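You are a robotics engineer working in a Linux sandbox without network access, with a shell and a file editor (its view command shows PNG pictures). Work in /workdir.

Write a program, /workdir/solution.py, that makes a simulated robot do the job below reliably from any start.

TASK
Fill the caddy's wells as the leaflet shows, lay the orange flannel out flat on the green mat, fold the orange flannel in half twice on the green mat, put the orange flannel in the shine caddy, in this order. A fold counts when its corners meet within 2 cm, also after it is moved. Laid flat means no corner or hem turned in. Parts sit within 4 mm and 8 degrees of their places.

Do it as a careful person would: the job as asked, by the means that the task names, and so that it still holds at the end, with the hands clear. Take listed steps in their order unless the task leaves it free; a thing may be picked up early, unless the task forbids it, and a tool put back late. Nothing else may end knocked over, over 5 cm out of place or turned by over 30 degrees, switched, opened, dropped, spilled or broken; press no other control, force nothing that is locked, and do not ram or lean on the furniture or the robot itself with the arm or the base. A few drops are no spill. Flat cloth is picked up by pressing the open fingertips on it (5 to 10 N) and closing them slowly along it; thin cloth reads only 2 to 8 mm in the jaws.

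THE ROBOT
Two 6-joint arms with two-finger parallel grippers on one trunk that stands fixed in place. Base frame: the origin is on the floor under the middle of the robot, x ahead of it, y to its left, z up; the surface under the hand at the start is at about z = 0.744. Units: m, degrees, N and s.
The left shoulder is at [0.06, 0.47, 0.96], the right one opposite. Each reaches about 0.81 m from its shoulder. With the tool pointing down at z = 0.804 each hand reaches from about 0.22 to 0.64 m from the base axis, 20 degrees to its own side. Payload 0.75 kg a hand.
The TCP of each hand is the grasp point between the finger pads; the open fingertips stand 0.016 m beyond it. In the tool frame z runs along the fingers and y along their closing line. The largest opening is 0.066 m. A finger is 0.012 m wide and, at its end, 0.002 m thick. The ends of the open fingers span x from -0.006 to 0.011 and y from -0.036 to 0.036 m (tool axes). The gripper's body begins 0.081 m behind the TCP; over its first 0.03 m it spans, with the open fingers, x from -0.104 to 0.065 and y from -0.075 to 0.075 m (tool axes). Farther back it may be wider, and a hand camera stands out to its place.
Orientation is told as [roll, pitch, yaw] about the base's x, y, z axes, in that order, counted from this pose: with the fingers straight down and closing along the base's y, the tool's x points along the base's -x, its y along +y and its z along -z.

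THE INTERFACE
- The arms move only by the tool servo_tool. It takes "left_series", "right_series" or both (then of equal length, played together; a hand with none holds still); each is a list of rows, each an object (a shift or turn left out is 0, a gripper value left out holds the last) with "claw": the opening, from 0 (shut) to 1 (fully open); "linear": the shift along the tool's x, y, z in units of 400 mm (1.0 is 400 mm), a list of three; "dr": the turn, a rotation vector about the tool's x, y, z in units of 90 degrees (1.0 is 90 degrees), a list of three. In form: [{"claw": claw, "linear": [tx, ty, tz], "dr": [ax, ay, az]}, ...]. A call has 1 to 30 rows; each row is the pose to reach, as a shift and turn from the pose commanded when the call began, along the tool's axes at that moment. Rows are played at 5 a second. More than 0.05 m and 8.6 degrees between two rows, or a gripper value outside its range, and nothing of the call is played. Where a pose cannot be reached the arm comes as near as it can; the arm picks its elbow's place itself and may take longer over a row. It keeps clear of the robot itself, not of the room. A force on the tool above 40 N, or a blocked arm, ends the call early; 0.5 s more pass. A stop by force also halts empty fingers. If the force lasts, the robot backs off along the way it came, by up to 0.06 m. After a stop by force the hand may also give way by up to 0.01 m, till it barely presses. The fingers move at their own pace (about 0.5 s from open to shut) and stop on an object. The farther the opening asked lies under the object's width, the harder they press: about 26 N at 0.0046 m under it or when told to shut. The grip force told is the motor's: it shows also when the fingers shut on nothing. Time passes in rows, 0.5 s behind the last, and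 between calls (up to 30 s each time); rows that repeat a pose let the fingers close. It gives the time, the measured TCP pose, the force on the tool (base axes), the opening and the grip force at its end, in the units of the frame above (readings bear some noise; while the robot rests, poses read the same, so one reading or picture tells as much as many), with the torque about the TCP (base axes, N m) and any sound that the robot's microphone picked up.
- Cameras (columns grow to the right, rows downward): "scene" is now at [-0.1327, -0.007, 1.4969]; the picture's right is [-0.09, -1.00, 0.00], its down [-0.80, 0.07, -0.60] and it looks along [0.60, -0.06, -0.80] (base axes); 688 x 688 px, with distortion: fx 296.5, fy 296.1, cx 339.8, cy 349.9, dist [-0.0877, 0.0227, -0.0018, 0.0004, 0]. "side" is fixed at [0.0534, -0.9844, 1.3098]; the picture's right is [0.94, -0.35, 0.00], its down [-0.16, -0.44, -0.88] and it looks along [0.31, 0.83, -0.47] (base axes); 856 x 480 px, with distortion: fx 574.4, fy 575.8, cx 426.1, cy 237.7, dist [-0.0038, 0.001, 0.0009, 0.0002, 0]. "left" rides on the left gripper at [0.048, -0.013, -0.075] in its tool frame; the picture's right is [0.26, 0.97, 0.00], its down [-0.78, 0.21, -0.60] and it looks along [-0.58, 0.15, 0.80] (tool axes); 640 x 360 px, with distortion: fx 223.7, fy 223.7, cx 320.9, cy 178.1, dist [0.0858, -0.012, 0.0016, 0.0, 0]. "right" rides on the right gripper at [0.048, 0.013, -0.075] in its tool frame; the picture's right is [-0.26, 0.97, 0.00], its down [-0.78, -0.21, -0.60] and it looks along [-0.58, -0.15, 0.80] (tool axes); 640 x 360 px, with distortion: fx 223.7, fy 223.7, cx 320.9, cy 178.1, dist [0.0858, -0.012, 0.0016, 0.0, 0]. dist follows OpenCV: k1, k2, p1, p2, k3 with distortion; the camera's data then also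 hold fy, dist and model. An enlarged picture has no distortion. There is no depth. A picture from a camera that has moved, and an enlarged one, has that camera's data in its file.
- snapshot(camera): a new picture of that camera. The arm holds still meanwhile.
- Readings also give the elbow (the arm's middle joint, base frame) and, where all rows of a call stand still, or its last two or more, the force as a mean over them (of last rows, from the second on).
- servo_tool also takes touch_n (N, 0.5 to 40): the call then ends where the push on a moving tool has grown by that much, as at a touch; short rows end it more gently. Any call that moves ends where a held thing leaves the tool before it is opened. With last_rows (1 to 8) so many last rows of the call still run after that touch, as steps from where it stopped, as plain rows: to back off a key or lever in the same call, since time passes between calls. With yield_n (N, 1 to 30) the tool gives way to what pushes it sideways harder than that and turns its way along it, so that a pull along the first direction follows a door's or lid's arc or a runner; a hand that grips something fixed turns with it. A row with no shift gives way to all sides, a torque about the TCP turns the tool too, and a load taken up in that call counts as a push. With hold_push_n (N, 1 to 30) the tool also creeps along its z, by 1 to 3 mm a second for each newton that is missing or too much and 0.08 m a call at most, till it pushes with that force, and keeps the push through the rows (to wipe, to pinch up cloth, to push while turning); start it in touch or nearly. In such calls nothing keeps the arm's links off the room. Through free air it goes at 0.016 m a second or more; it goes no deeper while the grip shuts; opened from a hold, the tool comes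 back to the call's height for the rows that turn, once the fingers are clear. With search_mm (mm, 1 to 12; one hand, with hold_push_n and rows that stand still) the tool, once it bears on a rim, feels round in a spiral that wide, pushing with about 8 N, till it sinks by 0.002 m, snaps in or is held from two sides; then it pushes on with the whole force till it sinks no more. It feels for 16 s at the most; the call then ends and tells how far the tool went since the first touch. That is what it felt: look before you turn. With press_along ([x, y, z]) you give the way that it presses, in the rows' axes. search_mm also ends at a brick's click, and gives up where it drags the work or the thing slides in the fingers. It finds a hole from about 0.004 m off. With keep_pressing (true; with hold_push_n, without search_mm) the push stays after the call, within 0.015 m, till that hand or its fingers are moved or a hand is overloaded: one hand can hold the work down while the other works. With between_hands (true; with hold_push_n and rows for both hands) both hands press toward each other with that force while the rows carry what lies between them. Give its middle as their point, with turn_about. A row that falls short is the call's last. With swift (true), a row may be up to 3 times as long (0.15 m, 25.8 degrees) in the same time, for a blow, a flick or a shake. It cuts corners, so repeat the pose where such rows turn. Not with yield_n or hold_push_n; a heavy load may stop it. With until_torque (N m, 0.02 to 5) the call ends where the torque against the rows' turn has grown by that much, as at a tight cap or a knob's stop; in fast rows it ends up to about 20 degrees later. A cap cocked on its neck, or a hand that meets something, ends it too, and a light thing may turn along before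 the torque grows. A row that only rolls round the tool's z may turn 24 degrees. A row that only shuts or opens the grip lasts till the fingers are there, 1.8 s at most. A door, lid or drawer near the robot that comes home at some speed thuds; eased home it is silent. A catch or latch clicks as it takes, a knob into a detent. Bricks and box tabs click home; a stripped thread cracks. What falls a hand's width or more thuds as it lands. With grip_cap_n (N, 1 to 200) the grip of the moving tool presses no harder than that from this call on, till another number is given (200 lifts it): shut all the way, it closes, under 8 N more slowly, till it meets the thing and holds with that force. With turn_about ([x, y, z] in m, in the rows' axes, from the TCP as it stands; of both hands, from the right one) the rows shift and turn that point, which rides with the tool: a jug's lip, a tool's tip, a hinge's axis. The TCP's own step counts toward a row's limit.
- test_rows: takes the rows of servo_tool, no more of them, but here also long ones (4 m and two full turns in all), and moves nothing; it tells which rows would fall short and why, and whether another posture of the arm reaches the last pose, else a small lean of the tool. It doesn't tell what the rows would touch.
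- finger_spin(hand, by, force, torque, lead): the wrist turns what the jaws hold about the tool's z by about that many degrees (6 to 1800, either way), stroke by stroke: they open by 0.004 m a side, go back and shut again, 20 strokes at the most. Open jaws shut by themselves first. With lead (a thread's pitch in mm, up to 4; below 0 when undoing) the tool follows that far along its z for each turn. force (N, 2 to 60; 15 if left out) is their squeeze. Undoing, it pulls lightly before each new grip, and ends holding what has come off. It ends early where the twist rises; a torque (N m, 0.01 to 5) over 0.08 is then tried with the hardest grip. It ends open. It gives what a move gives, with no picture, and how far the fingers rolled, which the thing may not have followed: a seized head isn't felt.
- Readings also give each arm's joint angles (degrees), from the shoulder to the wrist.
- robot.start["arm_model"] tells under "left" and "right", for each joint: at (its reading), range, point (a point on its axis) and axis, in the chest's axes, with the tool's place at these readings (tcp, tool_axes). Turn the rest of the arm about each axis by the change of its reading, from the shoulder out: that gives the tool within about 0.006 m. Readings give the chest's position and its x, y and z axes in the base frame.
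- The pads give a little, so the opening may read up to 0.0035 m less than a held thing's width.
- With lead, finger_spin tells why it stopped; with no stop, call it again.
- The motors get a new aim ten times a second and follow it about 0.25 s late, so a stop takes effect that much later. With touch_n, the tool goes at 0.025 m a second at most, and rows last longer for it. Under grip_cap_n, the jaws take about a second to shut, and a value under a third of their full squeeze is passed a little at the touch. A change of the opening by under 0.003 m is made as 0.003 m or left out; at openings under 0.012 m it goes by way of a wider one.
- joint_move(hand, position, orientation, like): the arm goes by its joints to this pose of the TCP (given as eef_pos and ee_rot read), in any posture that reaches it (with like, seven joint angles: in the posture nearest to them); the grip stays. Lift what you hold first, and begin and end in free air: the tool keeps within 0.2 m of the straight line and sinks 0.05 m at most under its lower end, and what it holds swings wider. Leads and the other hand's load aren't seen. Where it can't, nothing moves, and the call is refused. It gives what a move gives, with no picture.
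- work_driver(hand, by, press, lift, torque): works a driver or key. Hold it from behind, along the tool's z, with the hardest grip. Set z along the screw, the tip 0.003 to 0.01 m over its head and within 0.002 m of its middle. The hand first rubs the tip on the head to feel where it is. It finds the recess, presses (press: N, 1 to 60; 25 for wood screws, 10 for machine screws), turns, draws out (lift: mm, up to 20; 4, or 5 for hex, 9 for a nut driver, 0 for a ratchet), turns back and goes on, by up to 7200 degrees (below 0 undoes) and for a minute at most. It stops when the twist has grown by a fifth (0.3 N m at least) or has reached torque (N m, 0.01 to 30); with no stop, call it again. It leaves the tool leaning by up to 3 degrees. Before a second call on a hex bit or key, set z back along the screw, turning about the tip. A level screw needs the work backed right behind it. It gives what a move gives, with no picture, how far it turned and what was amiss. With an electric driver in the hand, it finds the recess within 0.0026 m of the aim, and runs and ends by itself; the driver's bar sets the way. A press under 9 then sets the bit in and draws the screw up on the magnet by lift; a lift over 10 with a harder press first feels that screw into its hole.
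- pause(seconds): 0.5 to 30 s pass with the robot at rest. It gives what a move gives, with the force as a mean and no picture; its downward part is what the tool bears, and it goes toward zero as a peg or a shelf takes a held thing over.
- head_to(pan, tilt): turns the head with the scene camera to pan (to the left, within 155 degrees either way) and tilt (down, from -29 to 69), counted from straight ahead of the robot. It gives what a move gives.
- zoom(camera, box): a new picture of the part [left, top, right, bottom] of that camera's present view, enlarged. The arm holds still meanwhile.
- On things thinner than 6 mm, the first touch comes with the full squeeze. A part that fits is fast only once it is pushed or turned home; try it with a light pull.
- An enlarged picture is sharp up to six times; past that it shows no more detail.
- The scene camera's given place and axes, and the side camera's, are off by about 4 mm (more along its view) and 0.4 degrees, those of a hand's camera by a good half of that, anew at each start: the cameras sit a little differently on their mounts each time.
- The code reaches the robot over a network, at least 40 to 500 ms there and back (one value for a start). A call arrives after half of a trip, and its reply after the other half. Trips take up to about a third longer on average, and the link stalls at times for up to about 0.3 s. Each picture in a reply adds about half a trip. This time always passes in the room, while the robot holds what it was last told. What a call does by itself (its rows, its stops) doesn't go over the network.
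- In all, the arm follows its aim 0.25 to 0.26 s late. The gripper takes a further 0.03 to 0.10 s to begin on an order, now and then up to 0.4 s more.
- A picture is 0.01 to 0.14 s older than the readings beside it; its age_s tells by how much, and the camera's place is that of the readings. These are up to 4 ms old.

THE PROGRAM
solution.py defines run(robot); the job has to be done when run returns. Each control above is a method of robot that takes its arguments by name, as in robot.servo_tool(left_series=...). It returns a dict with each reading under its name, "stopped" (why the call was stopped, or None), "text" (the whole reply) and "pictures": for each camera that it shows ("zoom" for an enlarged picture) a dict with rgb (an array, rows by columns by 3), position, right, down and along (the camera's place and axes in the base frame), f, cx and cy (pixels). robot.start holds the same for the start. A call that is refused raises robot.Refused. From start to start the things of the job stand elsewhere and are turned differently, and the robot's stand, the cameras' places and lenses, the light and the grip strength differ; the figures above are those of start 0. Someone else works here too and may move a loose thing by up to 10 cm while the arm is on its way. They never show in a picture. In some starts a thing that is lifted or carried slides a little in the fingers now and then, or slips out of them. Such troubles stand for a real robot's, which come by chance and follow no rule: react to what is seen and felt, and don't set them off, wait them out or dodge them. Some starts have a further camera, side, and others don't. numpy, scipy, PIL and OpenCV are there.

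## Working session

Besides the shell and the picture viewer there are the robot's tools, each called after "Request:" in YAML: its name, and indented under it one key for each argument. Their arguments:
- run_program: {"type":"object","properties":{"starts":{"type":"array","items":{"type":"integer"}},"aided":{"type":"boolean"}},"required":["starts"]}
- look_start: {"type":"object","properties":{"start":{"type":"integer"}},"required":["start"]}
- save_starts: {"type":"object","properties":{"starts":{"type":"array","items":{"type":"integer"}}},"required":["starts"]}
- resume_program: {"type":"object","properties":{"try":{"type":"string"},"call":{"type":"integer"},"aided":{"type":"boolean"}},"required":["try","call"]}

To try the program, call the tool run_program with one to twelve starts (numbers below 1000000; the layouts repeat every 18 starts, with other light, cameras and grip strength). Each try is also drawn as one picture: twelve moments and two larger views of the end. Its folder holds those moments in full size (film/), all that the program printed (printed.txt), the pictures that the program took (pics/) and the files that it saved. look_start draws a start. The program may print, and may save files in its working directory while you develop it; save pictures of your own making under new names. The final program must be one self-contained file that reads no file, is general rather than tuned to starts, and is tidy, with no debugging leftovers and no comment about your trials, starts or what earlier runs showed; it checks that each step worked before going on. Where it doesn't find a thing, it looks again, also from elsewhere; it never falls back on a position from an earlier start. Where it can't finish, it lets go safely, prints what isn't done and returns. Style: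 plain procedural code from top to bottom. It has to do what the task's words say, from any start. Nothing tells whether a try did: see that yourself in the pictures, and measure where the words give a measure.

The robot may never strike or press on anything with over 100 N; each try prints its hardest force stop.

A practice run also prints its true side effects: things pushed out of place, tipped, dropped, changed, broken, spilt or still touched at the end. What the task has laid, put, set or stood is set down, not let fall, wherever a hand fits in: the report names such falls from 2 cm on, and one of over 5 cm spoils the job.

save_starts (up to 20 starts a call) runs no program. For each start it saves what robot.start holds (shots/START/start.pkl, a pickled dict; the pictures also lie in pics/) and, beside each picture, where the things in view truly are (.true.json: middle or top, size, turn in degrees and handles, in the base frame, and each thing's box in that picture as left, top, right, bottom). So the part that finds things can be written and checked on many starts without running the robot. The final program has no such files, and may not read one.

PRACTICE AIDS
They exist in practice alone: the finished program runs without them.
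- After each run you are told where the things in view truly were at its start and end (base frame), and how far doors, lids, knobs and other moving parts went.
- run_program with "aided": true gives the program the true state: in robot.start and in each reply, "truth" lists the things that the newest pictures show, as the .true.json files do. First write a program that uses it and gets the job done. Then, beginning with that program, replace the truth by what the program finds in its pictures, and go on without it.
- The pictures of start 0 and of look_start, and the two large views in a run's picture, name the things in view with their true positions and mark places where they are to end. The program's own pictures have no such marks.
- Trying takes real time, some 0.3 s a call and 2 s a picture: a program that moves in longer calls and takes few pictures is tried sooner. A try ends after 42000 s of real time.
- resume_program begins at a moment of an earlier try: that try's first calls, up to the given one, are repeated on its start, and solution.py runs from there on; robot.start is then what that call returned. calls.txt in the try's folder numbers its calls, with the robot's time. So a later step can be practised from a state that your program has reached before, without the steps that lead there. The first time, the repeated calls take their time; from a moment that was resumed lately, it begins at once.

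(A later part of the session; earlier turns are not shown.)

```bash
cd /workdir && cat dev/20_*.py dev/25_*.py
```

```text
# ---------------------------------------------------------------- the mat and the caddy

BENCH_Z, MAT_Z, TRAY_Z, DECK_Z, WALL_Z = 0.740, 0.744, 0.746, 0.759, 0.770
MAT_HALF = 0.18
CADDY_HALF = np.array([0.1475, 0.125])
DECK_BACK = -0.06  # where the deck with the wells meets the tray, along the caddy
WELLS = np.array([[-0.1025, 0.083], [-0.1025, 0.020], [-0.1025, -0.037], [-0.1025, -0.095]])
WELL_RADII = np.array([0.029, 0.015, 0.023, 0.0175])
BENCH_LOW, BENCH_HIGH = (0.17, -0.75), (0.85, 0.80)  # the part of the bench that is searched


def log_colours(view, blur=0.8):
    return np.log(cv2.GaussianBlur(view["rgb"].astype(np.float32), (0, 0), blur) + 6)


def patches(mask, smallest):
    """The connected parts of a mask, largest first."""
    count, labels, stats, _ = cv2.connectedComponentsWithStats(mask.astype(np.uint8), connectivity=4)
    order = sorted(range(1, count), key=lambda k: -stats[k, cv2.CC_STAT_AREA])
    return [labels == k for k in order if stats[k, cv2.CC_STAT_AREA] >= smallest]


def opened(mask, size):
    kernel = cv2.getStructuringElement(cv2.MORPH_ELLIPSE, (size, size))
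    return cv2.morphologyEx(mask.astype(np.uint8), cv2.MORPH_OPEN, kernel) > 0


def filled(mask):
    outlines, _ = cv2.findContours(mask.astype(np.uint8), cv2.RETR_EXTERNAL, cv2.CHAIN_APPROX_SIMPLE)
    return cv2.drawContours(np.zeros(mask.shape, np.uint8), outlines, -1, 1, cv2.FILLED) > 0


def bench_colour(colours):
    """The most common pale, nearly grey colour among these."""
    colours = colours.reshape(-1, 3)
    grey = colours[(np.ptp(colours, axis=1) < 0.3) & (colours.mean(1) > np.median(colours.mean(1)) - 0.1)]
    return np.median(grey, axis=0)


def bench_seen(view):
    """The colour of the grey bench in a wide view."""
    pixels = project(view, level_grid((PLATFORM_X + 0.06, BENCH_LOW[1]), BENCH_HIGH, 0.005, BENCH_Z).reshape(-1, 3))
    return bench_colour(sample(log_colours(view), pixels[sample(free_of_fingers(view), pixels) > 0.99]))


def spot_mat(view):
    """The rough frame of the mat: a dark green square of the right size, whose near edge may be hidden."""
    cell = 0.003
    grid = level_grid(BENCH_LOW, BENCH_HIGH, cell, MAT_Z)
    colours = sample(log_colours(view), project(view, grid))
    tint = colours - bench_colour(colours)
    green = tint[..., 1] - (tint[..., 0] + tint[..., 2]) / 2
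    for patch in patches(opened((tint.mean(-1) < -0.25) & (green > 0.045), 5), 0.05 / cell ** 2):
        points = grid[patch]
        yaw = wrapped(math.radians(cv2.minAreaRect(points[:, :2].astype(np.float32))[2]), math.pi / 2)
        low, high = np.percentile(to_frame((0, 0, yaw), points), [0.5, 99.5], axis=0)
        if abs(high[1] - low[1] - 2 * MAT_HALF) < 0.04:
            middle = from_frame((0, 0, yaw), [high[0] - MAT_HALF, (low[1] + high[1]) / 2, 0])
            return np.array([middle[0], middle[1], yaw])
    return None


def spot_caddy(view, mat):
    """The rough frame of the caddy: a wooden oblong of the right size beside the mat. Its near edge may be hidden."""
    cell = 0.003
    grid = level_grid(BENCH_LOW, BENCH_HIGH, cell, DECK_Z)
    colours = sample(log_colours(view), project(view, grid))
    tint = colours - bench_colour(colours)
    wood = np.where((tint[..., 0] - tint[..., 1] > 0.15) & (tint[..., 0] - tint[..., 2] < 1.0), 1.0, -1.0)
    wood = np.float32(wood * (grid[..., 0] > hidden_before(view)))
    best, found = 0.4, None
    for yaw in np.radians(np.arange(-30, 31, 2)):
        offsets = level_grid((-70 * cell,) * 2, (70.5 * cell,) * 2, cell, 0.0)
        beyond = (np.abs(to_frame((0, 0, yaw), offsets)[..., :2]) - CADDY_HALF - (0.011, 0.008)).max(-1)
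        pattern = (-np.sign(beyond) * (np.abs(beyond) < 0.015)).astype(np.float32)
        scores = cv2.filter2D(wood, -1, pattern / np.abs(pattern).sum(), borderType=cv2.BORDER_CONSTANT)
        scores *= np.linalg.norm(grid[..., :2] - mat[:2], axis=-1) < 0.47
        if scores.max() > best:
            best, found = scores.max(), np.r_[grid.reshape(-1, 3)[scores.argmax(), :2], yaw]
    return found


def box_outline(view, frame, half, top, count):
    """Points and outward normals, in its frame, along the outline that a low box shows against the bench."""
    eye = to_frame(frame, view["position"])
    points, normals = [], []
    for axis, sign in ((0, 1), (0, -1), (1, 1), (1, -1)):
        side = np.zeros((count, 3))
        side[:, axis] = sign * half[axis]
        side[:, 1 - axis] = np.linspace(-0.94, 0.94, count) * half[1 - axis]
        side[:, 2] = BENCH_Z if sign * eye[axis] > half[axis] else top(side)
        points.append(side)
        normals.append(np.tile(sign * np.eye(3)[axis], (count, 1)))
    return np.concatenate(points), np.concatenate(normals)


def ring(radius, count):
    normals = np.array([heading(angle) for angle in np.linspace(0, 2 * math.pi, count, endpoint=False)])
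    return radius * normals, normals


def well_outlines(numbers):
    rings = [ring(WELL_RADII[k], 28) for k in numbers]
    return (np.concatenate([points + np.r_[WELLS[k], DECK_Z] for k, (points, _) in zip(numbers, rings)]),
            np.concatenate([normals for _, normals in rings]))


# Points that enclose a finger, in tool axes, with y counted outward from its gripping face.
FINGER = np.array([[0.0095, -0.0015, 0.017], [-0.003, -0.0015, 0.017], [0.0095, 0.004, 0.017], [0.019, 0.026, -0.030],
                   [0.027, 0.025, -0.046], [0.025, 0.026, -0.058], [0.024, -0.001, -0.050], [-0.024, -0.001, -0.056],
                   [-0.024, 0.045, -0.060], [0.010, 0.045, -0.060]])


def free_of_fingers(view):
    """A mask of the pixels that the camera's own hand does not cover."""
    mask = np.ones(view["rgb"].shape[:2], np.float32)
    mask[:2], mask[-2:], mask[:, :2], mask[:, -2:] = 0, 0, 0, 0
    if "hand" in view:
        for sign in (1, -1):
            pixels = project(in_tool_frame(view), (FINGER + [0, view["opening"] / 2, 0]) * [1, sign, 1])
            cv2.fillConvexPoly(mask, cv2.convexHull(np.round(pixels).astype(np.int32)), 0)
    return mask


def find_edges(view, points, normals, reach, strength, free, tangents=None):
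    """Searches across each outline point for its edge. Gives the points found, their pixels and pixel normals."""
    colours = view.setdefault("colours", None)
    if colours is None:
        colours = view["colours"] = log_colours(view)
    tangents = np.cross(normals, UP) if tangents is None else tangents
    pixels = project(view, points)
    along = project(view, points + 0.0005 * tangents) - pixels
    across = along[:, ::-1] * [-1, 1] / (np.linalg.norm(along, axis=1, keepdims=True) + 1e-9)
    across *= np.sign(((project(view, points + 0.0005 * normals) - pixels) * across).sum(1, keepdims=True))
    offsets = np.arange(-reach - 2.0, reach + 2.1, 0.5)
    line = pixels[:, None] + offsets[None, :, None] * across[:, None]
    values, usable = sample(colours, line), sample(free, line) > 0.99
    usable = usable[:, :-8] & usable[:, 8:]
    scores = strength(values[:, :-8], values[:, 8:]) * usable
    steps = np.linalg.norm(np.exp(values[:, 5:-3]) - np.exp(values[:, 3:-5]), axis=-1) * (scores > 0)
    best = (steps * scores)[:, 1:-1].argmax(1) + 1
    before, peak, after = (steps[np.arange(len(points)), best + k] for k in (-1, 0, 1))
    shift = offsets[4:-4][best] + 0.25 * (before - after) / np.minimum(before - 2 * peak + after, -1e-6)
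    ahead = (points - view["position"]) @ view["along"] > 0.02
    good = ahead & (np.minimum(before, after) > 0) & (peak >= np.maximum(before, after)) & usable[:, len(offsets) // 2 - 4]
    return good, (pixels + shift[:, None] * across)[good], across[good]


def edge_misses(view, points, pixels, normals):
    return ((project(view, points) - pixels) * normals).sum(1)


def mat_edges(view, frame, reach, free):
    inside = project(view, from_frame(frame, level_grid((-0.14, -0.14), (0.15, 0.15), 0.01, MAT_Z).reshape(-1, 3)))
    inside = inside[sample(free, inside) > 0.99]
    if len(inside) < 10:
        return np.zeros((0, 3)), np.zeros((0, 2)), np.zeros((0, 2))
    mat = np.median(sample(log_colours(view), inside), axis=0)

    def strength(inner, outer):
        tint = inner - mat
        like_mat = (np.ptp(tint, axis=-1) < 0.14) & (tint[..., 0] - tint[..., 1] < 0.075) & (np.abs(tint.mean(-1)) < 0.5)
        step = outer - inner
        like_bench = (np.ptp(step, axis=-1) < 0.4) & ((outer - mat).mean(-1) < 0.95)
        return np.clip(step.mean(-1) - 0.1, 0, 0.3) * like_mat * like_bench

    points, normals = box_outline(view, frame, (MAT_HALF, MAT_HALF), lambda side: MAT_Z, 36)
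    shown = from_frame(frame, points)[:, 0] > hidden_before(view)
    points, normals = points[shown], normals[shown]
    good, pixels, across = find_edges(view, from_frame(frame, points), from_frame((0, 0, frame[2]), normals), reach,
                                      strength, free)
    return points[good], pixels, across


def hidden_before(view, z=BENCH_Z):
    """What lies at this height and nearer than this x is hidden from the camera by the robot's stand."""
    eye = view["position"]
    beyond = (PLATFORM_X - eye[0]) * (PLATFORM_Z - z) / max(eye[2] - PLATFORM_Z, 0.01)
    return PLATFORM_X + np.maximum(beyond, 0.0) + 0.012


def well_to_wood(inner, outer):
    return np.clip(outer[..., 0] - inner[..., 0] - 0.15, 0, 0.4) * (outer[..., 0] - outer[..., 2] > 0.25)


def caddy_edges(view, frame, reach, free, wells):
    def wood_to_bench(inner, outer):
        step = outer - inner
        return np.clip(step[..., 2] - step[..., 0] - 0.25, 0, 0.4) * (step[..., 2] > 0.1)

    parts = [(box_outline(view, frame, CADDY_HALF, lambda side: np.where(side[:, 0] > DECK_BACK, WALL_Z, DECK_Z), 26),
              wood_to_bench)]
    if wells:
        parts.append((well_outlines(wells), well_to_wood))
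    found = []
    for (points, normals), strength in parts:
        good, pixels, across = find_edges(view, from_frame(frame, points), from_frame((0, 0, frame[2]), normals),
                                          reach, strength, free)
        found.append((points[good], pixels, across))
    return [np.concatenate(column) for column in zip(*found)]


def corners_of(frame, half, z):
    return from_frame(frame, [[a * half[0], b * half[1], z] for a, b in ((1, 1), (-1, 1), (-1, -1), (1, -1))])


def survey():
    """Finds the mat and the caddy, and from their shapes the errors of the scene camera's given place."""
    for attempt in range(3):
        view = scene_view()
        mat = spot_mat(view)
        caddy = None if mat is None else spot_caddy(view, mat)
        if caddy is not None:
            break
        command("head_to", pan=(-12.0, 12.0, 0.0)[attempt], tilt=55.0)
    else:
        raise Trouble("the mat or the caddy was not found")
    views = [scene_zoom(corners_of(mat, (MAT_HALF + 0.03, MAT_HALF + 0.03), MAT_Z)),
             scene_zoom(corners_of(caddy, CADDY_HALF + 0.03, DECK_Z))]
    fit_survey(views, mat, caddy)


def fit_survey(views, mat, caddy):
    spread = np.r_[[0.005] * 3, [0.007] * 3]
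    guess = np.r_[np.zeros(6), mat, caddy]
    for reach in (22, 10, 5, 4):
        marks = []
        for view in views:
            seen, free = corrected_scene(view, guess[:6]), free_of_fingers(view)
            marks.append((view, mat_edges(seen, guess[6:9], reach, free),
                          caddy_edges(seen, guess[9:], reach, free, range(4) if reach < 20 else ())))

        def misses(x):
            return np.concatenate([edge_misses(corrected_scene(view, x[:6]), from_frame(frame, points), pixels, normals)
                                   for view, *both in marks
                                   for frame, (points, pixels, normals) in zip((x[6:9], x[9:]), both)]
                                  + [3 * x[:6] / spread])

        fit = least_squares(misses, guess, loss="soft_l1", f_scale=max(0.7, reach / 8), x_scale=0.005)
        guess = fit.x
    state["scene errors"], state["mat"], state["caddy"] = guess[:6], guess[6:9], guess[9:]
    return fit.fun[:-6]


def fit_caddy(view, frame, wells):
    """The frame of the caddy that fits its edges in a picture, or None."""
    for reach in (22, 10, 5, 4):
        points, pixels, normals = caddy_edges(view, frame, reach, free_of_fingers(view), wells if reach < 20 else ())
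        if len(points) < 15:
            return None
        fit = least_squares(lambda x: edge_misses(view, from_frame(x, points), pixels, normals), frame, loss="soft_l1",
                            f_scale=max(0.7, reach / 8), x_scale=0.005)
        frame = fit.x
    return frame if np.sum(np.abs(fit.fun) < 1.5) > 30 else None


def find_caddy(wells):
    """Finds the caddy anew, given the numbers of its empty wells, and gives an enlarged picture of it."""
    for attempt in range(3):
        wide = scene_view()
        state["bench"], rough = bench_seen(wide), spot_caddy(wide, state["mat"])
        if rough is not None:
            view = scene_zoom(corners_of(rough, CADDY_HALF + 0.03, DECK_Z + 0.01))
            found = fit_caddy(view, rough, wells)
            if found is not None:
                state["caddy"] = found
                return view
    raise Trouble("the caddy was not found")


# ---------------------------------------------------------------- calibrating the arms

# Poses from which each hand's camera sees the mat and the caddy: x and y from the mat's middle, z, facing, lean.
LOOKOUTS = {
    "left": [(0.03, 0.30, 0.92, -10, 0), (-0.11, 0.32, 0.93, -40, 5), (0.0, 0.15, 0.89, -100, 10),
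             (-0.03, 0.12, 0.90, -70, 5), (-0.20, 0.15, 0.91, -80, 25), (0.03, -0.08, 0.92, -60, 25),
             (-0.10, -0.07, 0.95, -30, 10), (-0.11, 0.01, 0.89, 30, 30)],
    "right": [(-0.10, -0.38, 0.89, 30, -5), (0.05, -0.41, 0.91, 110, 25), (-0.14, -0.16, 0.89, 100, 0),
              (0.0, 0.0, 0.90, 110, 10), (-0.07, -0.10, 0.89, 50, 10), (-0.03, 0.02, 0.94, 10, 0),
              (-0.03, 0.0, 0.90, -35, 10), (-0.12, -0.19, 0.89, -20, 25)]}


def lookout(hand, x, y, z, facing, lean):
    position = from_frame(state["mat"], [x, y, z])
    position[0] = max(position[0], PLATFORM_X + 0.05)
    out = outward(hand, position)
    axes = tool_axes(state["mat"][2] + math.radians(facing), out * math.radians(lean))
    for _ in range(30):
        if not within_reach(hand, position + 0.02 * out, axes):
            position = position - 0.01 * out
    return position, axes


# The outline of each open fingertip as the right hand's camera sees it, in the plane of the tips (tool x and y).
TIP_OUTLINES = ([(0.0028, 0.0454), (0.0074, 0.0333), (0.0073, 0.0319), (-0.0025, 0.0317), (-0.0161, 0.0363)],
                [(0.0030, -0.0513), (0.0073, -0.0349), (0.0073, -0.0334), (-0.0020, -0.0332), (-0.0139, -0.0410)])


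def tip_edges(view, reach):
    """Edge marks on the open fingertips, which show how the camera sits on its mount."""
    def dark_to_light(inner, outer):
        return np.clip((outer - inner).mean(-1) - 0.4, 0, 0.3)

    points, normals = [], []
    for outline in TIP_OUTLINES:
        corners = np.array([[x, -y * SIDE[view["hand"]], TIP] for x, y in outline])
        inside = corners[[0, 2, 3, 4]].mean(0) + [0, 0.003 * np.sign(corners[0, 1]), 0]
        for a, b in ((0, 1), (2, 3), (3, 4)):
            normal = unit(np.cross(corners[b] - corners[a], UP))
            for share in np.linspace(0.25, 0.75, 4):
                points.append(corners[a] + share * (corners[b] - corners[a]))
                normals.append(normal * np.sign(normal @ (points[-1] - inside)))
    points = np.array(points)
    good, pixels, across = find_edges(in_tool_frame(view), points, np.array(normals), reach, dark_to_light,
                                      np.ones(view["rgb"].shape[:2], np.float32))
    return points[good], pixels, across


# Expected sizes of: joint offsets, give under load, backlash, shift of the arm's foot, of the tool, of the camera,
# and turn of the camera.
ERROR_SPREAD = np.r_[[0.03] * 6, 1e-4, 0.01, 0.01, 0.03, 0.03, 0.03, [1e-4] * 3, [0.004] * 3, [0.004] * 3, [0.001] * 3,
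                     [0.0025] * 3, [0.003] * 3]


def fit_arm(views):
    """The errors of an arm's readings, from its camera's views of the mat, the caddy and its own fingertips."""
    guess = np.zeros(30)
    for reach in (34, 22, 12, 7, 4, 3):
        marks = []
        for view in views:
            seen = corrected_hand(view, guess * ERROR_SPREAD)
            free = free_of_fingers(seen)
            mat, caddy = mat_edges(seen, state["mat"], reach, free), caddy_edges(seen, state["caddy"], reach, free,
                                                                                 range(4) if reach < 8 else ())
            marks.append((view, (np.r_[from_frame(state["mat"], mat[0]), from_frame(state["caddy"], caddy[0])],
                                 np.r_[mat[1], caddy[1]], np.r_[mat[2], caddy[2]]), tip_edges(seen, min(reach, 9))))

        def misses(x):
            rows = [2 * x]
            for view, bench, tips in marks:
                seen = corrected_hand(view, x * ERROR_SPREAD)
                rows += [edge_misses(seen, *bench), edge_misses(in_tool_frame(seen), *tips)]
            return np.concatenate(rows)

        fit = least_squares(misses, guess, loss="soft_l1" if reach > 20 else "cauchy", f_scale=max(1.5, reach / 5),
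                            ftol=1e-4, max_nfev=25)
        guess = fit.x
    return guess * ERROR_SPREAD, fit.fun[30:]


def calibrate(hand):
    """Shows the mat and the caddy to a hand's camera from several poses and learns where the hand truly is."""
    views = []
    for attempt in range(3):
        for number, (x, y, z, facing, lean) in enumerate(LOOKOUTS[hand]):
            position, axes = lookout(hand, x, y, z + 0.02 * attempt, facing + 7 * attempt, lean)
            if number == 0:
                move(hand, at_height(position, 1.0), axes, step=0.045, swing=True)
            move(hand, position, axes, step=0.04, swing=True)
            views.append(hand_view(hand))
        errors, misses = fit_arm(views)
        if np.sum(np.abs(misses) < 1.5) > max(0.7 * len(misses), 45 * len(views)):
            state["errors"][hand] = errors
            state["goal"][hand] = hand_pose(hand)
            return
    raise Trouble(f"the {hand} hand's camera did not see the mat well enough")



# ---------------------------------------------------------------- placing the fingertips

# Points that enclose the gripper's body, the housing on its front and the camera on its back, in tool axes.
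HAND_HULL = np.array([[x, y, z] for x in (-0.035, 0.035) for y in (-0.075, 0.075) for z in (-0.075, -0.15)]
                     + [[x, y, z] for x, z in ((-0.104, -0.081), (-0.13, -0.11), (-0.11, -0.15), (0.068, -0.06))
                        for y in (-0.028, 0.028)])


def tips_at(point, axes):
    return point - axes @ FINGERTIP, axes


def tips_of(hand):
    position, axes = hand_pose(hand)
    return position + axes @ FINGERTIP


def shifted(pose, shift):
    return pose[0] + shift, pose[1]


def level(vector):
    return unit(at_height(vector, 0.0))


def other(hand):
    return HANDS[hand == "left"]


def surface_at(points):
    """The points on the bench, the mat or the caddy under or over these."""
    points = np.array(points, float)
    in_caddy = to_frame(state["caddy"], points)[..., :2]
    on_mat = np.all(np.abs(to_frame(state["mat"], points)[..., :2]) < MAT_HALF + 0.01, -1)
    points[..., 2] = np.where(np.all(np.abs(in_caddy) < CADDY_HALF, -1),
                              np.where(in_caddy[..., 0] < DECK_BACK, DECK_Z, TRAY_Z), np.where(on_mat, MAT_Z, BENCH_Z))
    return points


def is_free(hand, position, axes, width=0.05):
    """Whether a pose is within reach, with a little to spare, and clear of bench, robot's stand and leaflet."""
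    if not within_reach(hand, position + 0.012 * outward(hand, position) - 0.01 * UP, axes):
        return False
    fingers = [[x * (0.008 + 0.3 * rise), y * (width / 2 + 0.004 + 0.55 * rise), TIP - rise]
               for rise in np.arange(0.036, 0.08, 0.006) for x in (1, -1) for y in (1, -1)]
    shape = np.r_[HAND_HULL, fingers]
    aim = motor_aim(hand, readings_for(hand, position, axes), 0.0)
    hull = position + shape @ axes.T
    both = np.r_[hull, aim[0] + shape @ aim[1].T]
    beyond = to_frame(state["mat"], hull)[:, 0] - MAT_HALF - 0.5 * (hull[:, 2] - BENCH_Z)
    return bool(hull[:, 2].min() > MAT_Z + 0.006 and not np.any((both[:, 0] < PLATFORM_X) & (both[:, 2] < PLATFORM_Z + 0.005))
                and not np.any((beyond > 0) & (hull[:, 2] < 1.03) & (hull[:, 1] < state["mat"][1] + 0.13)))


def leaning(hand, point, facing, toward, leans, tilt=np.zeros(3)):
    """The first free pose with the fingertips at a point, among those that lean toward a direction by these degrees."""
    for lean in leans:
        pose = tips_at(point, tool_axes(facing, np.radians(lean * toward + tilt)))
        if is_free(hand, *pose):
            return pose
    return None


def carrying(hand, point, facing, tilt=np.zeros(3), least=0):
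    """A free pose with the fingertips at a point, or as near it as there is one, leaning no more than it must."""
    home = at_height(SHOULDER[hand] + 0.35 * heading(-0.7 * SIDE[hand]), max(point[2], 0.9))
    for share in np.linspace(0, 1, 41):
        place = point + share * (home - point)
        pose = (leaning(hand, place, facing, outward(hand, place), range(least, 75, 2), tilt)
                or leaning(hand, place, facing, -heading(0), range(3, 31, 3), tilt))
        if pose is not None:
            return pose
    raise Trouble("a place is out of reach")


def apart(poses):
    """Whether the two hands are clear of each other in these poses."""
    hulls = [poses[hand][0] + HAND_HULL @ poses[hand][1].T for hand in HANDS]
    ways = np.array([heading(angle) + slope * UP for angle in np.arange(0, 6.3, 0.1) for slope in (-0.4, -0.2, 0, 0.2, 0.4)]).T
    return bool(np.any((hulls[0] @ ways).min(0) > (hulls[1] @ ways).max(0)))


def go(poses, shift=np.zeros(3), **options):
    return follow({hand: [shifted(pose, shift)] for hand, pose in poses.items()}, **options)


def goals(hands):
    return {hand: state["goal"][hand] for hand in hands}


def approach(poses, height=0.07):
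    """Brings hands from where they are to a height over their poses, keeping well above the bench."""
    paths = {}
    for hand, pose in poses.items():
        above = shifted(pose, height * UP)
        on_way = blend(hand, state["goal"][hand], above, 0.6, True)
        paths[hand] = [(at_height(on_way[0], max(on_way[0][2], 0.93)), on_way[1]), above]
    follow(paths, step=0.045, swing=True)


def push_down(hands, push):
    """The options of a call in which the hands press straight down."""
    down = np.zeros(3)
    for hand in hands:
        high, low = (pose_of(hand, readings_for(hand, *shifted(state["goal"][hand], z * UP))) for z in (0.0, -0.01))
        down += unit(low[0] - high[0]) @ state["aim"][hand][1]
    return {"hold_push_n": push, "press_along": unit(down).tolist()}


def pitched(facing, pitch):
    return tool_axes(facing, pitch * heading(facing))


def facing_of(hand):
    return attitude(state["goal"][hand][1])[0]


def held_point(hand):
    position, axes = state["goal"][hand]
    return position + axes @ FINGERTIP
```

```bash
cd /workdir && cat dev/35_*.py dev/40_*.py
```

```text
# ---------------------------------------------------------------- seeing the flannel

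FLANNEL = 0.27  # the length of its sides
FIRST_STRIPE = 0.06  # how far from a corner the first red stripe crosses each hem
CLOTH_Z = 0.745
CELL = 0.001


def tints_at(view, points):
    """The warmth and redness seen at points. The flannel's warmth is about 1.3 where it faces the camera, less on folds."""
    red, green, blue = np.moveaxis(sample(log_colours(view, 0.6), project(view, points)), -1, 0)
    warmth = np.where(red > 0, red - blue - state["bench"][0] + state["bench"][2], 0)
    return warmth, red - green - 0.39 * warmth


def map_flannel(view, low, high, cell=CELL):
    """Maps of the flannel from above, or None."""
    grid = level_grid(low, high, cell, CLOTH_Z)
    warmth, redness = tints_at(view, grid)
    over_caddy = np.all(np.abs(to_frame(state["caddy"], grid)[..., :2] - [0.008, -0.008]) < CADDY_HALF + 0.012 + cell, -1)
    cores = patches(opened(warmth > 0.9, 3), 0.0004 / cell ** 2)
    near = cv2.distanceTransform(np.uint8(~np.any(cores, 0)), cv2.DIST_L2, 3) * cell < 0.012 if cores else False
    found = patches(near & (warmth > np.where(over_caddy, 0.9, 0.4)), 0.008 / cell ** 2)
    if not found:
        return None
    return {"grid": grid, "warmth": warmth, "stripes": redness - np.median(redness[found[0]]), "mask": filled(found[0])}


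def outline_of(flannel):
    """The outline as evenly spaced points, anticlockwise from above."""
    rows = max(cv2.findContours(flannel["mask"].astype(np.uint8), cv2.RETR_EXTERNAL, cv2.CHAIN_APPROX_NONE)[0], key=len)
    points = gaussian_filter1d(flannel["grid"][rows[:, 0, 1], rows[:, 0, 0]], 0.8, axis=0, mode="wrap")
    if cv2.contourArea(points[:, :2].astype(np.float32), True) < 0:
        points = points[::-1]
    points = np.r_[points, points[:1]]
    run = np.r_[0, np.cumsum(np.linalg.norm(np.diff(points, axis=0), axis=1))]
    return np.stack([np.interp(np.arange(0, run[-1], CELL), run, points[:, k]) for k in range(3)], -1)


def mapped(flannel, name, points):
    """Values of one of the flannel's maps at points."""
    cells = (np.asarray(points) - flannel["grid"][0, 0])[..., 1::-1] / CELL
    return sample(flannel[name].astype(np.float32), cells)


def fit_line(points):
    """The middle and direction of points along a line, and how far they stray from it."""
    middle = points.mean(0)
    _, spreads, directions = np.linalg.svd(points - middle, full_matrices=False)
    return middle, directions[0] * np.sign(directions[0] @ (points[-1] - points[0])), spreads[1] / len(points) ** 0.5


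def first_stripe(flannel, leg, side):
    """How far along a stretch of the outline the first stripe meets it."""
    inward = side * np.cross(UP, leg[8:] - leg[:-8]) / (8 * CELL)
    redness = np.mean([mapped(flannel, "stripes", leg[4:-4] + inset * inward) for inset in (0.003, 0.005, 0.007)], 0)
    hits = np.flatnonzero((redness > 0.07) & (redness == maximum_filter1d(redness, 9)))
    return (hits[0] + 4) * CELL if len(hits) else math.inf


def stripe_depths(flannel, start, end):
    """How far to the left of a line a stripe runs along it, near its start, its middle and its end."""
    depths = np.arange(0.018, 0.095, CELL)
    lines = start + np.linspace(0.04, 0.96, 60)[:, None, None] * (end - start) + depths[:, None] * np.cross(UP, unit(end - start))
    redness = np.median(mapped(flannel, "stripes", lines).reshape(3, 20, -1), 1)
    return depths[gaussian_filter1d(redness, 1.5, axis=1).argmax(1)]


def find_tips(flannel):
    """The points where the outline juts out, each with its two legs and how much it looks like a flat corner."""
    outline = flannel["outline"]
    bends = sum(np.arctan2(np.cross(outline - np.roll(outline, span, 0), np.roll(outline, -span, 0) - outline)[:, 2],
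                           ((outline - np.roll(outline, span, 0)) * (np.roll(outline, -span, 0) - outline)).sum(1))
                for span in (4, 10, 20)) / 3
    tips = []
    for index in np.flatnonzero((bends == maximum_filter1d(bends, 41, mode="wrap")) & (bends > 0.5)):
        around = np.roll(outline, -index, 0)
        legs = [around[:85], np.r_[around[:1], around[:-85:-1]]]
        lines = [fit_line(leg[3:40]) for leg in legs]
        inward = unit(np.cross(UP, lines[0][1] - lines[1][1]))
        angle = math.acos(np.clip(lines[0][1] @ lines[1][1], -1, 1))
        fan = np.array([around[0] + reach * turn(UP * angle * share) @ inward
                        for reach in np.arange(0.008, 0.04, 0.003) for share in np.linspace(-0.3, 0.3, 7)])
        marks = {"angle": angle, "stray": max(line[2] for line in lines), "spread": mapped(flannel, "warmth", fan).std(),
                 "first": first_stripe(flannel, legs[0], 1), "second": first_stripe(flannel, legs[1], -1)}
        stripes = np.mean([1 / (1 + ((marks[k] - FIRST_STRIPE) / 0.012) ** 2) if marks[k] < 1 else 0.25
                           for k in ("first", "second")])
        shape = 1 / (1 + (((angle - math.pi / 2) / 0.3) ** 2 + (marks["stray"] / 0.001) ** 2
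                          + (marks["spread"] / 0.08) ** 2) / 4)
        half = np.clip(angle, 1.4, 2.0) / 2
        tips.append({"point": around[0], "inward": inward, "legs": [turn(UP * sign * half) @ inward for sign in (-1, 1)],
                     "corner": stripes ** 2 * (0.5 + 0.5 * shape) * 0.8 + 0.2 * shape, "marks": marks})
    return tips


def fit_box(outline):
    """The corners where the four straight sides of an outline meet: far left, near left, near right, far right."""
    yaw = wrapped(math.radians(cv2.minAreaRect(outline[:, :2].astype(np.float32))[2]), math.pi / 2)
    local = to_frame((0, 0, yaw), outline)
    low, high = local.min(0), local.max(0)
    sides = []
    for axis, bound in ((0, high), (1, high), (0, low), (1, low)):
        share = (local[:, 1 - axis] - low[1 - axis]) / (high - low)[1 - axis]
        side = outline[(np.abs(local[:, axis] - bound[axis]) < 0.4 * (high - low)[axis]) & (np.abs(share - 0.5) < 0.36)]
        if len(side) < 10:
            return from_frame((0, 0, yaw), [[high[0], high[1], CLOTH_Z], [low[0], high[1], CLOTH_Z],
                                            [low[0], low[1], CLOTH_Z], [high[0], low[1], CLOTH_Z]])
        dx, dy, x, y = cv2.fitLine(side[:, :2].astype(np.float32) / CELL, cv2.DIST_HUBER, 0, 0.01, 0.01).ravel()
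        sides.append(np.cross([x * CELL, y * CELL, 1.0], [dx, dy, 0.0]))
    meets = np.cross(sides, np.roll(sides, -1, 0))
    return np.c_[meets[:, :2] / meets[:, 2:], [CLOTH_Z] * 4]


def describe(flannel):
    flannel["outline"] = outline_of(flannel)
    flannel["middle"] = flannel["grid"][flannel["mask"]].mean(0)
    flannel["area"] = flannel["mask"].sum() * CELL ** 2
    flannel["tips"] = find_tips(flannel)
    flannel["box"] = box = fit_box(flannel["outline"])
    flannel["sides"] = np.linalg.norm(box - np.roll(box, 1, 0), axis=1)
    flannel["gaps"] = np.linalg.norm(flannel["outline"] - box[:, None], axis=2).min(1)
    edge = box[:, :2].astype(np.float32)
    flannel["dent"] = max(abs(cv2.pointPolygonTest(edge, tuple(point[:2]), True)) for point in flannel["outline"][::3])
    flannel["frame"] = np.r_[box.mean(0)[:2], bearing(box[0] + box[3] - box[1] - box[2])]
    return flannel


def look_at_flannel():
    """Finds the flannel in a wide view and maps it from an enlarged one. The hands must be out of the way."""
    for attempt in range(3):
        view = scene_view()
        state["bench"] = bench_seen(view)
        rough = map_flannel(view, BENCH_LOW, BENCH_HIGH, 0.003)
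        if rough is not None:
            points = rough["grid"][rough["mask"]]
            low, high = points.min(0) - 0.025, points.max(0) + 0.025
            flannel = map_flannel(scene_zoom(corners_of(np.r_[(low + high)[:2] / 2, 0], (high - low) / 2, CLOTH_Z)),
                                  low, high)
            if flannel is not None:
                return describe(flannel)
    raise Trouble("the flannel was not found")


# ---------------------------------------------------------------- handling cloth


def pressing(hand, point, facing, pitch=0, tilt=np.zeros(3)):
    """A free pose with both fingertips on the surface at a point, pitched about as asked, or None."""
    for lean in sorted(range(-44, 45, 2), key=lambda lean: abs(lean - pitch)):
        heel = 0.0035 + 0.003 * abs(math.sin(math.radians(lean)))
        pose = leaning(hand, surface_at(point) + heel * UP, facing, heading(facing), [lean], tilt)
        if pose is not None:
            return pose
    return None


def thickness(hand):
    """What the shut jaws hold, with what their squeeze takes away."""
    return opening(hand) + 0.000022 * state["readings"][hand + "_finger_force"]


def holding(hands):
    return all(opening(hand) > 0.001 for hand in hands)


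def bear_down(hands, push):
    """Has the motors press the fingertips straight down with a force, where they stand."""
    aims = {}
    for hand in hands:
        q, first = readings_for(hand, *state["goal"][hand]), state["aim"][hand]
        state["push"][hand], state["going"][hand] = push, np.array([0.0, push > 0, 0.0, 0.0, 0.0, 0.0])
        aims[hand] = [blend(hand, first, motor_aim(hand, q, state["going"][hand]), share, False) for share in (0.25, 0.5, 0.75, 1.0)]
    play(aims)


def slide_jaws(shifts, width):
    """Brings the pressing jaws slowly to a width, while each hand moves by its shift. Near their end they shut at once."""
    first, starts, push = max(opening(hand) for hand in shifts), goals(shifts), max(state["push"].values())
    for _ in range(4):
        now = max(opening(hand) for hand in shifts)
        widths = np.linspace(now, width, math.ceil(abs(width - now) / 0.0045 + 1e-6) + 1)[1:]
        widths = np.repeat(np.r_[widths[:-1][widths[:-1] > 0.012], width], 2)
        shares = (np.convolve(np.r_[now, widths], [0.5, 0.5], "valid") - first) / (width - first)
        if not follow({hand: [shifted(starts[hand], shift * share) for share in shares] for hand, shift in shifts.items()},
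                      widths=widths)["stopped"]:
            break
        for hand, shift in shifts.items():
            state["goal"][hand] = shifted(starts[hand], shift * (opening(hand) - first) / (width - first))
        bear_down(shifts, push)
    set_jaws({hand: width for hand in shifts})


def rise(hands, shift):
    """Lifts the hands off the surface that they pressed on."""
    bear_down(hands, 0.0)
    go(goals(hands), shift, step=0.012)


def press(poses, push):
    """Sets the fingertips down exactly, from just above, and presses."""
    go(poses, 0.004 * UP, step=0.007)
    settle(poses, 0.0008, 3)
    go(poses, step=0.004)
    bear_down(poses, push)


def pinch(poses, shifts, width, push=8.0, doubled=(), lift=0.02 * UP):
    """From above their poses, presses the open fingertips on the cloth, closes them along it and lifts a little.

    Each hand moves by its shift as the jaws gather the cloth. One that stays empty tries again, more firmly."""
    empty = poses
    for more in (0.0, 3.0):
        go(empty, 0.025 * UP, step=0.02, jaws=width)
        press(empty, push + more)
        peek(empty, "push")
        slide_jaws({hand: shifts[hand] for hand in empty}, 0.0)
        peek(empty, "shut")
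        rise(empty, lift)
        peek(empty, "up")
        empty = {hand: pose for hand, pose in empty.items() if thickness(hand) < (0.0035 if hand in doubled else 0.0017)}
        if not empty:
            return True
    return False


def unpinch(poses, shifts, width, push):
    """Puts pinched ridges down and smooths them out by opening the jaws along the cloth."""
    press(poses, push)
    peek(poses, "down")
    slide_jaws(shifts, width)
    peek(poses, "opened")
    rise(poses, 0.04 * UP)


def let_go(hands):
    """Opens the jaws over the cloth and lifts them clear of it."""
    set_jaws({hand: 0.04 for hand in hands}, 4)
    go(goals(hands), 0.06 * UP, step=0.02)


def pat(hand, point, facing):
    """Presses the cloth down at a point with shut fingertips."""
    pose = pressing(hand, point, facing)
    if pose is not None:
        approach({hand: pose}, 0.1)
        go({hand: pose}, 0.04 * UP, step=0.02, jaws=0.0)
        settle([hand], 0.001, 2)
        go({hand: pose}, 0.003 * UP, step=0.006)
        bear_down([hand], 10.0)
        rise([hand], 0.08 * UP)


def drag(starts, ends):
    """Presses the shut fingertips of both hands on the cloth at points and slides it along. False if they can't reach."""
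    for facing in np.radians([70, 55, 40, 25]):
        first, last = ({hand: pressing(hand, points[hand], -SIDE[hand] * facing, 10) for hand in HANDS} for points in (starts, ends))
        if None not in [*first.values(), *last.values()] and apart(first) and apart(last):
            approach(first)
            go(first, 0.02 * UP, step=0.02, jaws=0.0)
            press(first, 5.0)
            go(last, step=0.008)
            rise(HANDS, 0.06 * UP)
            return True
    return False
```

```bash
cd /workdir && cat dev/50_*.py
```

```text
# ---------------------------------------------------------------- laying the flannel flat

DIAGONAL = FLANNEL * math.sqrt(2)
BEAK = 0.034  # how far inside a corner it is pinched, across its diagonal
BEAK_WIDTH = 0.04
HANGING = 0.24  # how far the flannel hangs down from two pinches along one hem
UPRIGHT = {hand: 0 for hand in HANDS}
# Reach and rise of the hands as the free hem meets the mat. It has to brush the mat first, or it tucks under.
BRUSH = ((-0.087, 0.022), (-0.04, 0.009), (0.008, -0.004), (0.053, -0.036), (0.097, -0.077), (0.14, -0.108))


def work_place():
    """The frame on the mat where the flannel is to lie: as near the middle between the arms as the mat allows."""
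    wanted = to_frame(state["mat"], [0.4, 0.0, 0.0])
    return np.r_[from_frame(state["mat"], np.clip(wanted, -0.03, 0.03))[:2], state["mat"][2]]


def lane():
    """A point between the arms, clear of the caddy and of the bench's edge."""
    return np.array([max(state["mat"][0] - 0.08, 0.34), max(state["mat"][1] + 0.01, 0.0), MAT_Z])


def is_flat(flannel):
    return (flannel["gaps"].max() < 0.009 and flannel["dent"] < 0.01 and flannel["sides"].min() > 0.965 * FLANNEL
            and flannel["area"] > 0.975 * FLANNEL ** 2)


def lies_on_mat(flannel):
    return np.abs(to_frame(state["mat"], flannel["box"])[:, :2]).max() < MAT_HALF


def tip_grip(hand, tip, depth=BEAK, slants=(0, 15, -15, 30, -30, 45, -45, 60, -60)):
    """A pose that raises a ridge along the middle of a tip, or as nearly along it as the arm allows, or None."""
    point = tip["point"] + depth * tip["inward"]
    if np.all(np.abs(to_frame(state["caddy"], point)[:2]) < CADDY_HALF + 0.03):
        return None
    for slant in slants:
        facing = bearing(tip["inward"]) + math.radians(slant)
        pose = pressing(hand, point, facing) if abs(wrapped(facing - bearing(outward(hand, point)))) < 2.6 else None
        for pitch in (12, 24, None) if pose is not None else ():
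            if apart({hand: pose, other(hand): state["goal"][other(hand)]}):
                return pose
            pose = pressing(hand, point, facing, pitch or 0)
    return None


def take(hand, tip, pose):
    """Pinches a tip, moving inward as the jaws gather the cloth. Of two corners on each other it tries for the upper one."""
    approach({hand: pose})
    state["slant"][hand] = wrapped(facing_of(hand) - bearing(tip["inward"]))
    taken = pinch({hand: pose}, {hand: 0.015 * tip["inward"]}, BEAK_WIDTH, 7.0)
    log("TAKE", hand, taken, "%.4f" % thickness(hand), "corner %.2f" % tip["corner"], "true %.3f" % np.linalg.norm(cloth_now()[:, :2] - tips_of(hand)[:2], axis=1).min())
    deeper = tip_grip(hand, tip, BEAK + 0.025)
    if taken and thickness(hand) > 0.0037 and tip["corner"] > 0.4 and deeper is not None:
        let_go([hand])
        taken = pinch({hand: deeper}, {hand: 0.008 * tip["inward"]}, BEAK_WIDTH, 4.0)
        log("RETAKE", hand, taken, "%.4f" % thickness(hand))
    return taken


def put_down(hands):
    """Stands the hands on the bench where they are and smooths out the tips that they hold."""
    for pitch in (0, 12, 24):
        poses = {hand: pressing(hand, held_point(hand), facing_of(hand), pitch)
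                 or tips_at(surface_at(held_point(hand)) + 0.004 * UP, state["goal"][hand][1]) for hand in hands}
        if apart({**goals(HANDS), **poses}):
            break
    unpinch(poses, {hand: -0.025 * heading(facing_of(hand) - state["slant"][hand]) for hand in hands}, BEAK_WIDTH + 0.008, 5.0)
    park(hands)


def trail(hand):
    """Lifts the held flannel till it hangs free and trails it to the left, so that a corner lies farthest behind."""
    point, end = held_point(hand), np.array([lane()[0], 0.31 + 0.6 * lane()[1] if hand == "left" else 0.15, 0.0])
    start = np.array([end[0], max(end[1] - 0.5, state["mat"][1] - 0.13), 0.0])
    facing = -math.pi / 2 + state["slant"][hand] if hand == "left" else math.pi / 2
    rolls = [wrapped(angle - bearing(outward(hand, place))) for angle, place in ((facing_of(hand), point), (facing, start))]
    path = []
    for share, z in ((0.0, 0.86), (0.1, 1.0), (0.3, 1.12), (0.6, 1.13), (1.0, 1.11)):
        place = at_height(point + share * (start - point), z)
        path.append(carrying(hand, place, bearing(outward(hand, place)) + rolls[0] + share * (rolls[1] - rolls[0])))
    follow({hand: path}, step=0.04)
    peek([hand], "hang")
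    follow({hand: [carrying(hand, at_height(start + share * (end - start), MAT_Z + height), facing)
                   for share, height in ((0.3, 0.3), (0.58, 0.23), (0.82, 0.11), (0.93, 0.035), (1.0, 0.012))]}, step=0.03)
    return holding([hand])


def side_by_side(middle, across, span, turns, pitches=UPRIGHT):
    """Poses of both hands, span apart on a line with a bearing, each turned from it by its own angle."""
    for least in range(0, 50, 6):
        poses = {hand: carrying(hand, middle + SIDE[hand] * span / 2 * heading(across), across + turns[hand],
                                pitches[hand] * heading(across + turns[hand]), least) for hand in HANDS}
        if apart(poses):
            break
    return poses


def follow_all(poses, step):
    follow({hand: [pair[hand] for pair in poses] for hand in poses[0]}, step=step)


def stretch():
    """Lifts what both hands hold and draws it taut. Gives the span, and the hands' turns from the line between them."""
    middle, line = (held_point("left") + held_point("right")) / 2, held_point("left") - held_point("right")
    span, across, high = np.linalg.norm(line), bearing(line), at_height(lane(), 1.03)
    turns = {hand: facing_of(hand) - across for hand in HANDS}
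    follow_all([side_by_side(middle + np.array([share, share, rise]) * (high - middle),
                             across + share * wrapped(math.pi / 2 - across), span - 0.01, turns)
                for share, rise in ((0.0, 0.2), (0.1, 0.6), (0.4, 0.95), (0.7, 1.0), (1.0, 1.0))], 0.03)
    for span in np.arange(min(span, 0.33) + 0.005, DIAGONAL, 0.015):
        go(side_by_side(high, math.pi / 2, span, turns))
        reached = np.linalg.norm(tips_of("left") - tips_of("right"))
        if reached < span - 0.01 or not holding(HANDS):
            break
    log("STRETCH %.3f %.3f" % (span, reached), [opening(hand) for hand in HANDS])
    peek(HANDS, "hang")
    return reached, turns


def brush_path(hem, ahead, length):
    """The points that the hands pass as they bring down a hem that hangs this far below them, between stand and leaflet."""
    points = np.array([at_height(hem + reach * ahead, MAT_Z + length + rise) for reach, rise in BRUSH])
    points[:, 0] = np.clip(points[:, 0], PLATFORM_X + 0.025, state["mat"][0] + MAT_HALF - 0.01)
    return np.r_[points[:1] + 0.02 * UP, points]


def spread(end, way, length, span, turns):
    """Lays down what hangs this long from both hands, which go forward (way 1) or back (-1) and finish about end."""
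    ahead = way * heading(state["mat"][2])
    path = [*brush_path(end - (length + 0.008) * ahead, ahead, length)[:-1],
            *(at_height(end - short * ahead, MAT_Z + height) for short, height in ((0.06, 0.06), (0.02, 0.025), (0.0, 0.012)))]
    follow_all([side_by_side(point, state["mat"][2] + math.pi / 2, span, turns) for point in path], 0.03)
    peek(HANDS, "laid")
    return holding(HANDS)


def spread_place(way):
    """The frame nearest to the work place where the hands can spread the flannel, going this way."""
    x, y, yaw = work_place()
    return (min(x, 0.385), max(y, -0.025), yaw) if way > 0 else (min(x, 0.42), y, yaw)


def next_corner(point, tip):
    """How likely a tip is the corner next to the one that is pinched at a point."""
    line = at_height(point - tip["point"], 0.0)
    angle = abs(wrapped(bearing(line) - bearing(tip["inward"])))
    return (tip["corner"] + 0.02) / (1 + ((np.linalg.norm(line) - 0.242) / 0.025) ** 4 + ((angle - 0.72) / 0.35) ** 4)


def first_tip(flannel):
    """The tip for the left hand to begin with, its grip, and whether the right hand can then take the next corner."""
    options = []
    for tip in flannel["tips"]:
        pose = tip_grip("left", tip)
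        if pose is not None:
            point = tip["point"] + BEAK * tip["inward"]
            partner = max([next_corner(point, second) for second in flannel["tips"]
                           if unit(point - second["point"])[1] > 0.35 and tip_grip("right", second)], default=0.0)
            paired = min(partner, tip["corner"]) > 0.18
            options.append((tip["corner"] + paired * (1 + partner + 0.4 * tip["inward"][0])
                            + np.linalg.norm(tip["point"] - flannel["middle"]), tip, pose, paired))
    return max(options, key=lambda option: option[0], default=(0, None, None, False))[1:]


def second_tip(flannel, least):
    """The tip for the right hand and its grip: the next corner if it shows this well, else the farthest tip."""
    point = held_point("left")
    options = [(tip, tip_grip("right", tip)) for tip in flannel["tips"] if tip["point"][1] < point[1] - 0.06]
    return max([option for option in options if option[1] is not None], default=(None, None), key=lambda option: (
        max(next_corner(point, option[0]), least), np.linalg.norm(option[0]["point"] - point) + 0.03 * option[0]["corner"]))


def drag_over(hand, flannel, point):
    """Takes the reachable tip that is farthest from a point and trails the flannel by it."""
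    for tip in sorted(flannel["tips"], key=lambda tip: -np.linalg.norm(tip["point"] - point) - 0.03 * tip["corner"]):
        pose = tip_grip(hand, tip)
        if pose is not None:
            return take(hand, tip, pose) and trail(hand)
    return False


def fetch(flannel):
    """Pinches the flannel wherever a hand reaches it, well inside its outline, and trails it between the arms."""
    depths = cv2.distanceTransform(flannel["mask"].astype(np.uint8), cv2.DIST_L2, 3)[::8, ::8].ravel()
    for index in np.argsort(-depths)[:np.sum(depths > 12)]:
        point = flannel["grid"][::8, ::8].reshape(-1, 3)[index]
        hand, in_caddy = "left" if point[1] > 0 else "right", to_frame(state["caddy"], point)
        pose = pressing(hand, point, bearing(outward(hand, point)))
        clear = np.all(np.abs(in_caddy - TRAY_MIDDLE)[:2] < 0.07) or np.any(np.abs(in_caddy[:2]) > CADDY_HALF + 0.03)
        if clear and pose is not None:
            tip = {"point": point, "inward": outward(hand, point), "corner": 0.0}
            return take(hand, tip, pose) and trail(hand)
    raise Trouble("the flannel is out of reach")


def open_out(flannel):
    """Gets two neighbouring corners into the hands and spreads the flannel by them.

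    Where none show, a trailed flannel gives opposite corners, and spread by these it lies as a triangle."""
    tip, pose, paired = first_tip(flannel)
    log("FIRST", None if tip is None else (tip["point"][:2], "%.2f" % tip["corner"]), paired)
    if tip is None:
        fetch(flannel)
        return
    if not take("left", tip, pose) or not (paired or trail("left")):
        return
    if not paired and tip["corner"] < 0.4:
        held = held_point("left")
        put_down(["left"])
        if not drag_over("left", seen("look drag")[0], held):
            return
    for least in (0.0 if paired else 0.3, 0.0):
        tip, pose = second_tip(seen("look held")[0], least)
        log("SECOND", None if tip is None else (tip["point"][:2], "%.2f %.2f" % (tip["corner"], next_corner(held_point("left"), tip))))
        if tip is None or not take("right", tip, pose):
            return
        way = np.sign(np.cross(tip["inward"], held_point("right") - held_point("left"))[2])
        span, turns = stretch()
        if not holding(HANDS):
            return
        if span < 0.255:
            spread(from_frame(spread_place(way), [way * 0.097, 0.0, MAT_Z]), way, HANGING, span, turns)
            return
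        if not spread(lane() + [0.11, 0.0, 0.0], 1, DIAGONAL / 2, span, turns):
            return
        put_down(["right"])


def release():
    """Lays down whatever the hands hold and clears them away."""
    held = [hand for hand in HANDS if 0.001 < opening(hand) < 0.015]
    if len(held) == 1 and held_point(held[0])[2] > MAT_Z + 0.06:
        park([other(held[0])])
        trail(held[0])
    if held:
        put_down(held)
    park(HANDS)


def slide_flannel(flannel, place):
    """Draws the flat flannel to a place by the two corners that lead. False if that is too far aside or out of reach."""
    x, y, _ = to_frame(flannel["frame"], np.r_[place[:2], 0.0])
    lead = {hand: [0.11 if x > 0 else -0.11, 0.11 * SIDE[hand], CLOTH_Z] for hand in HANDS}
    return (abs(y) < 0.06 and abs(place[2] - flannel["frame"][2]) < 0.3
            and drag(*({hand: from_frame(frame, lead[hand]) for hand in HANDS} for frame in (flannel["frame"], place))))


def lay_flat():
    """Works on the flannel until it lies flat on the mat, and gives its map."""
    state["slant"] = {hand: 0.0 for hand in HANDS}
    for count in range(STYLE["rounds"]):
        flannel = seen("look round%d" % count)[0]
        if is_flat(flannel) and lies_on_mat(flannel):
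            return flannel
        if not (is_flat(flannel) and slide_flannel(flannel, work_place())):
            open_out(flannel)
        release()
    raise Trouble("the flannel would not lie flat")
```

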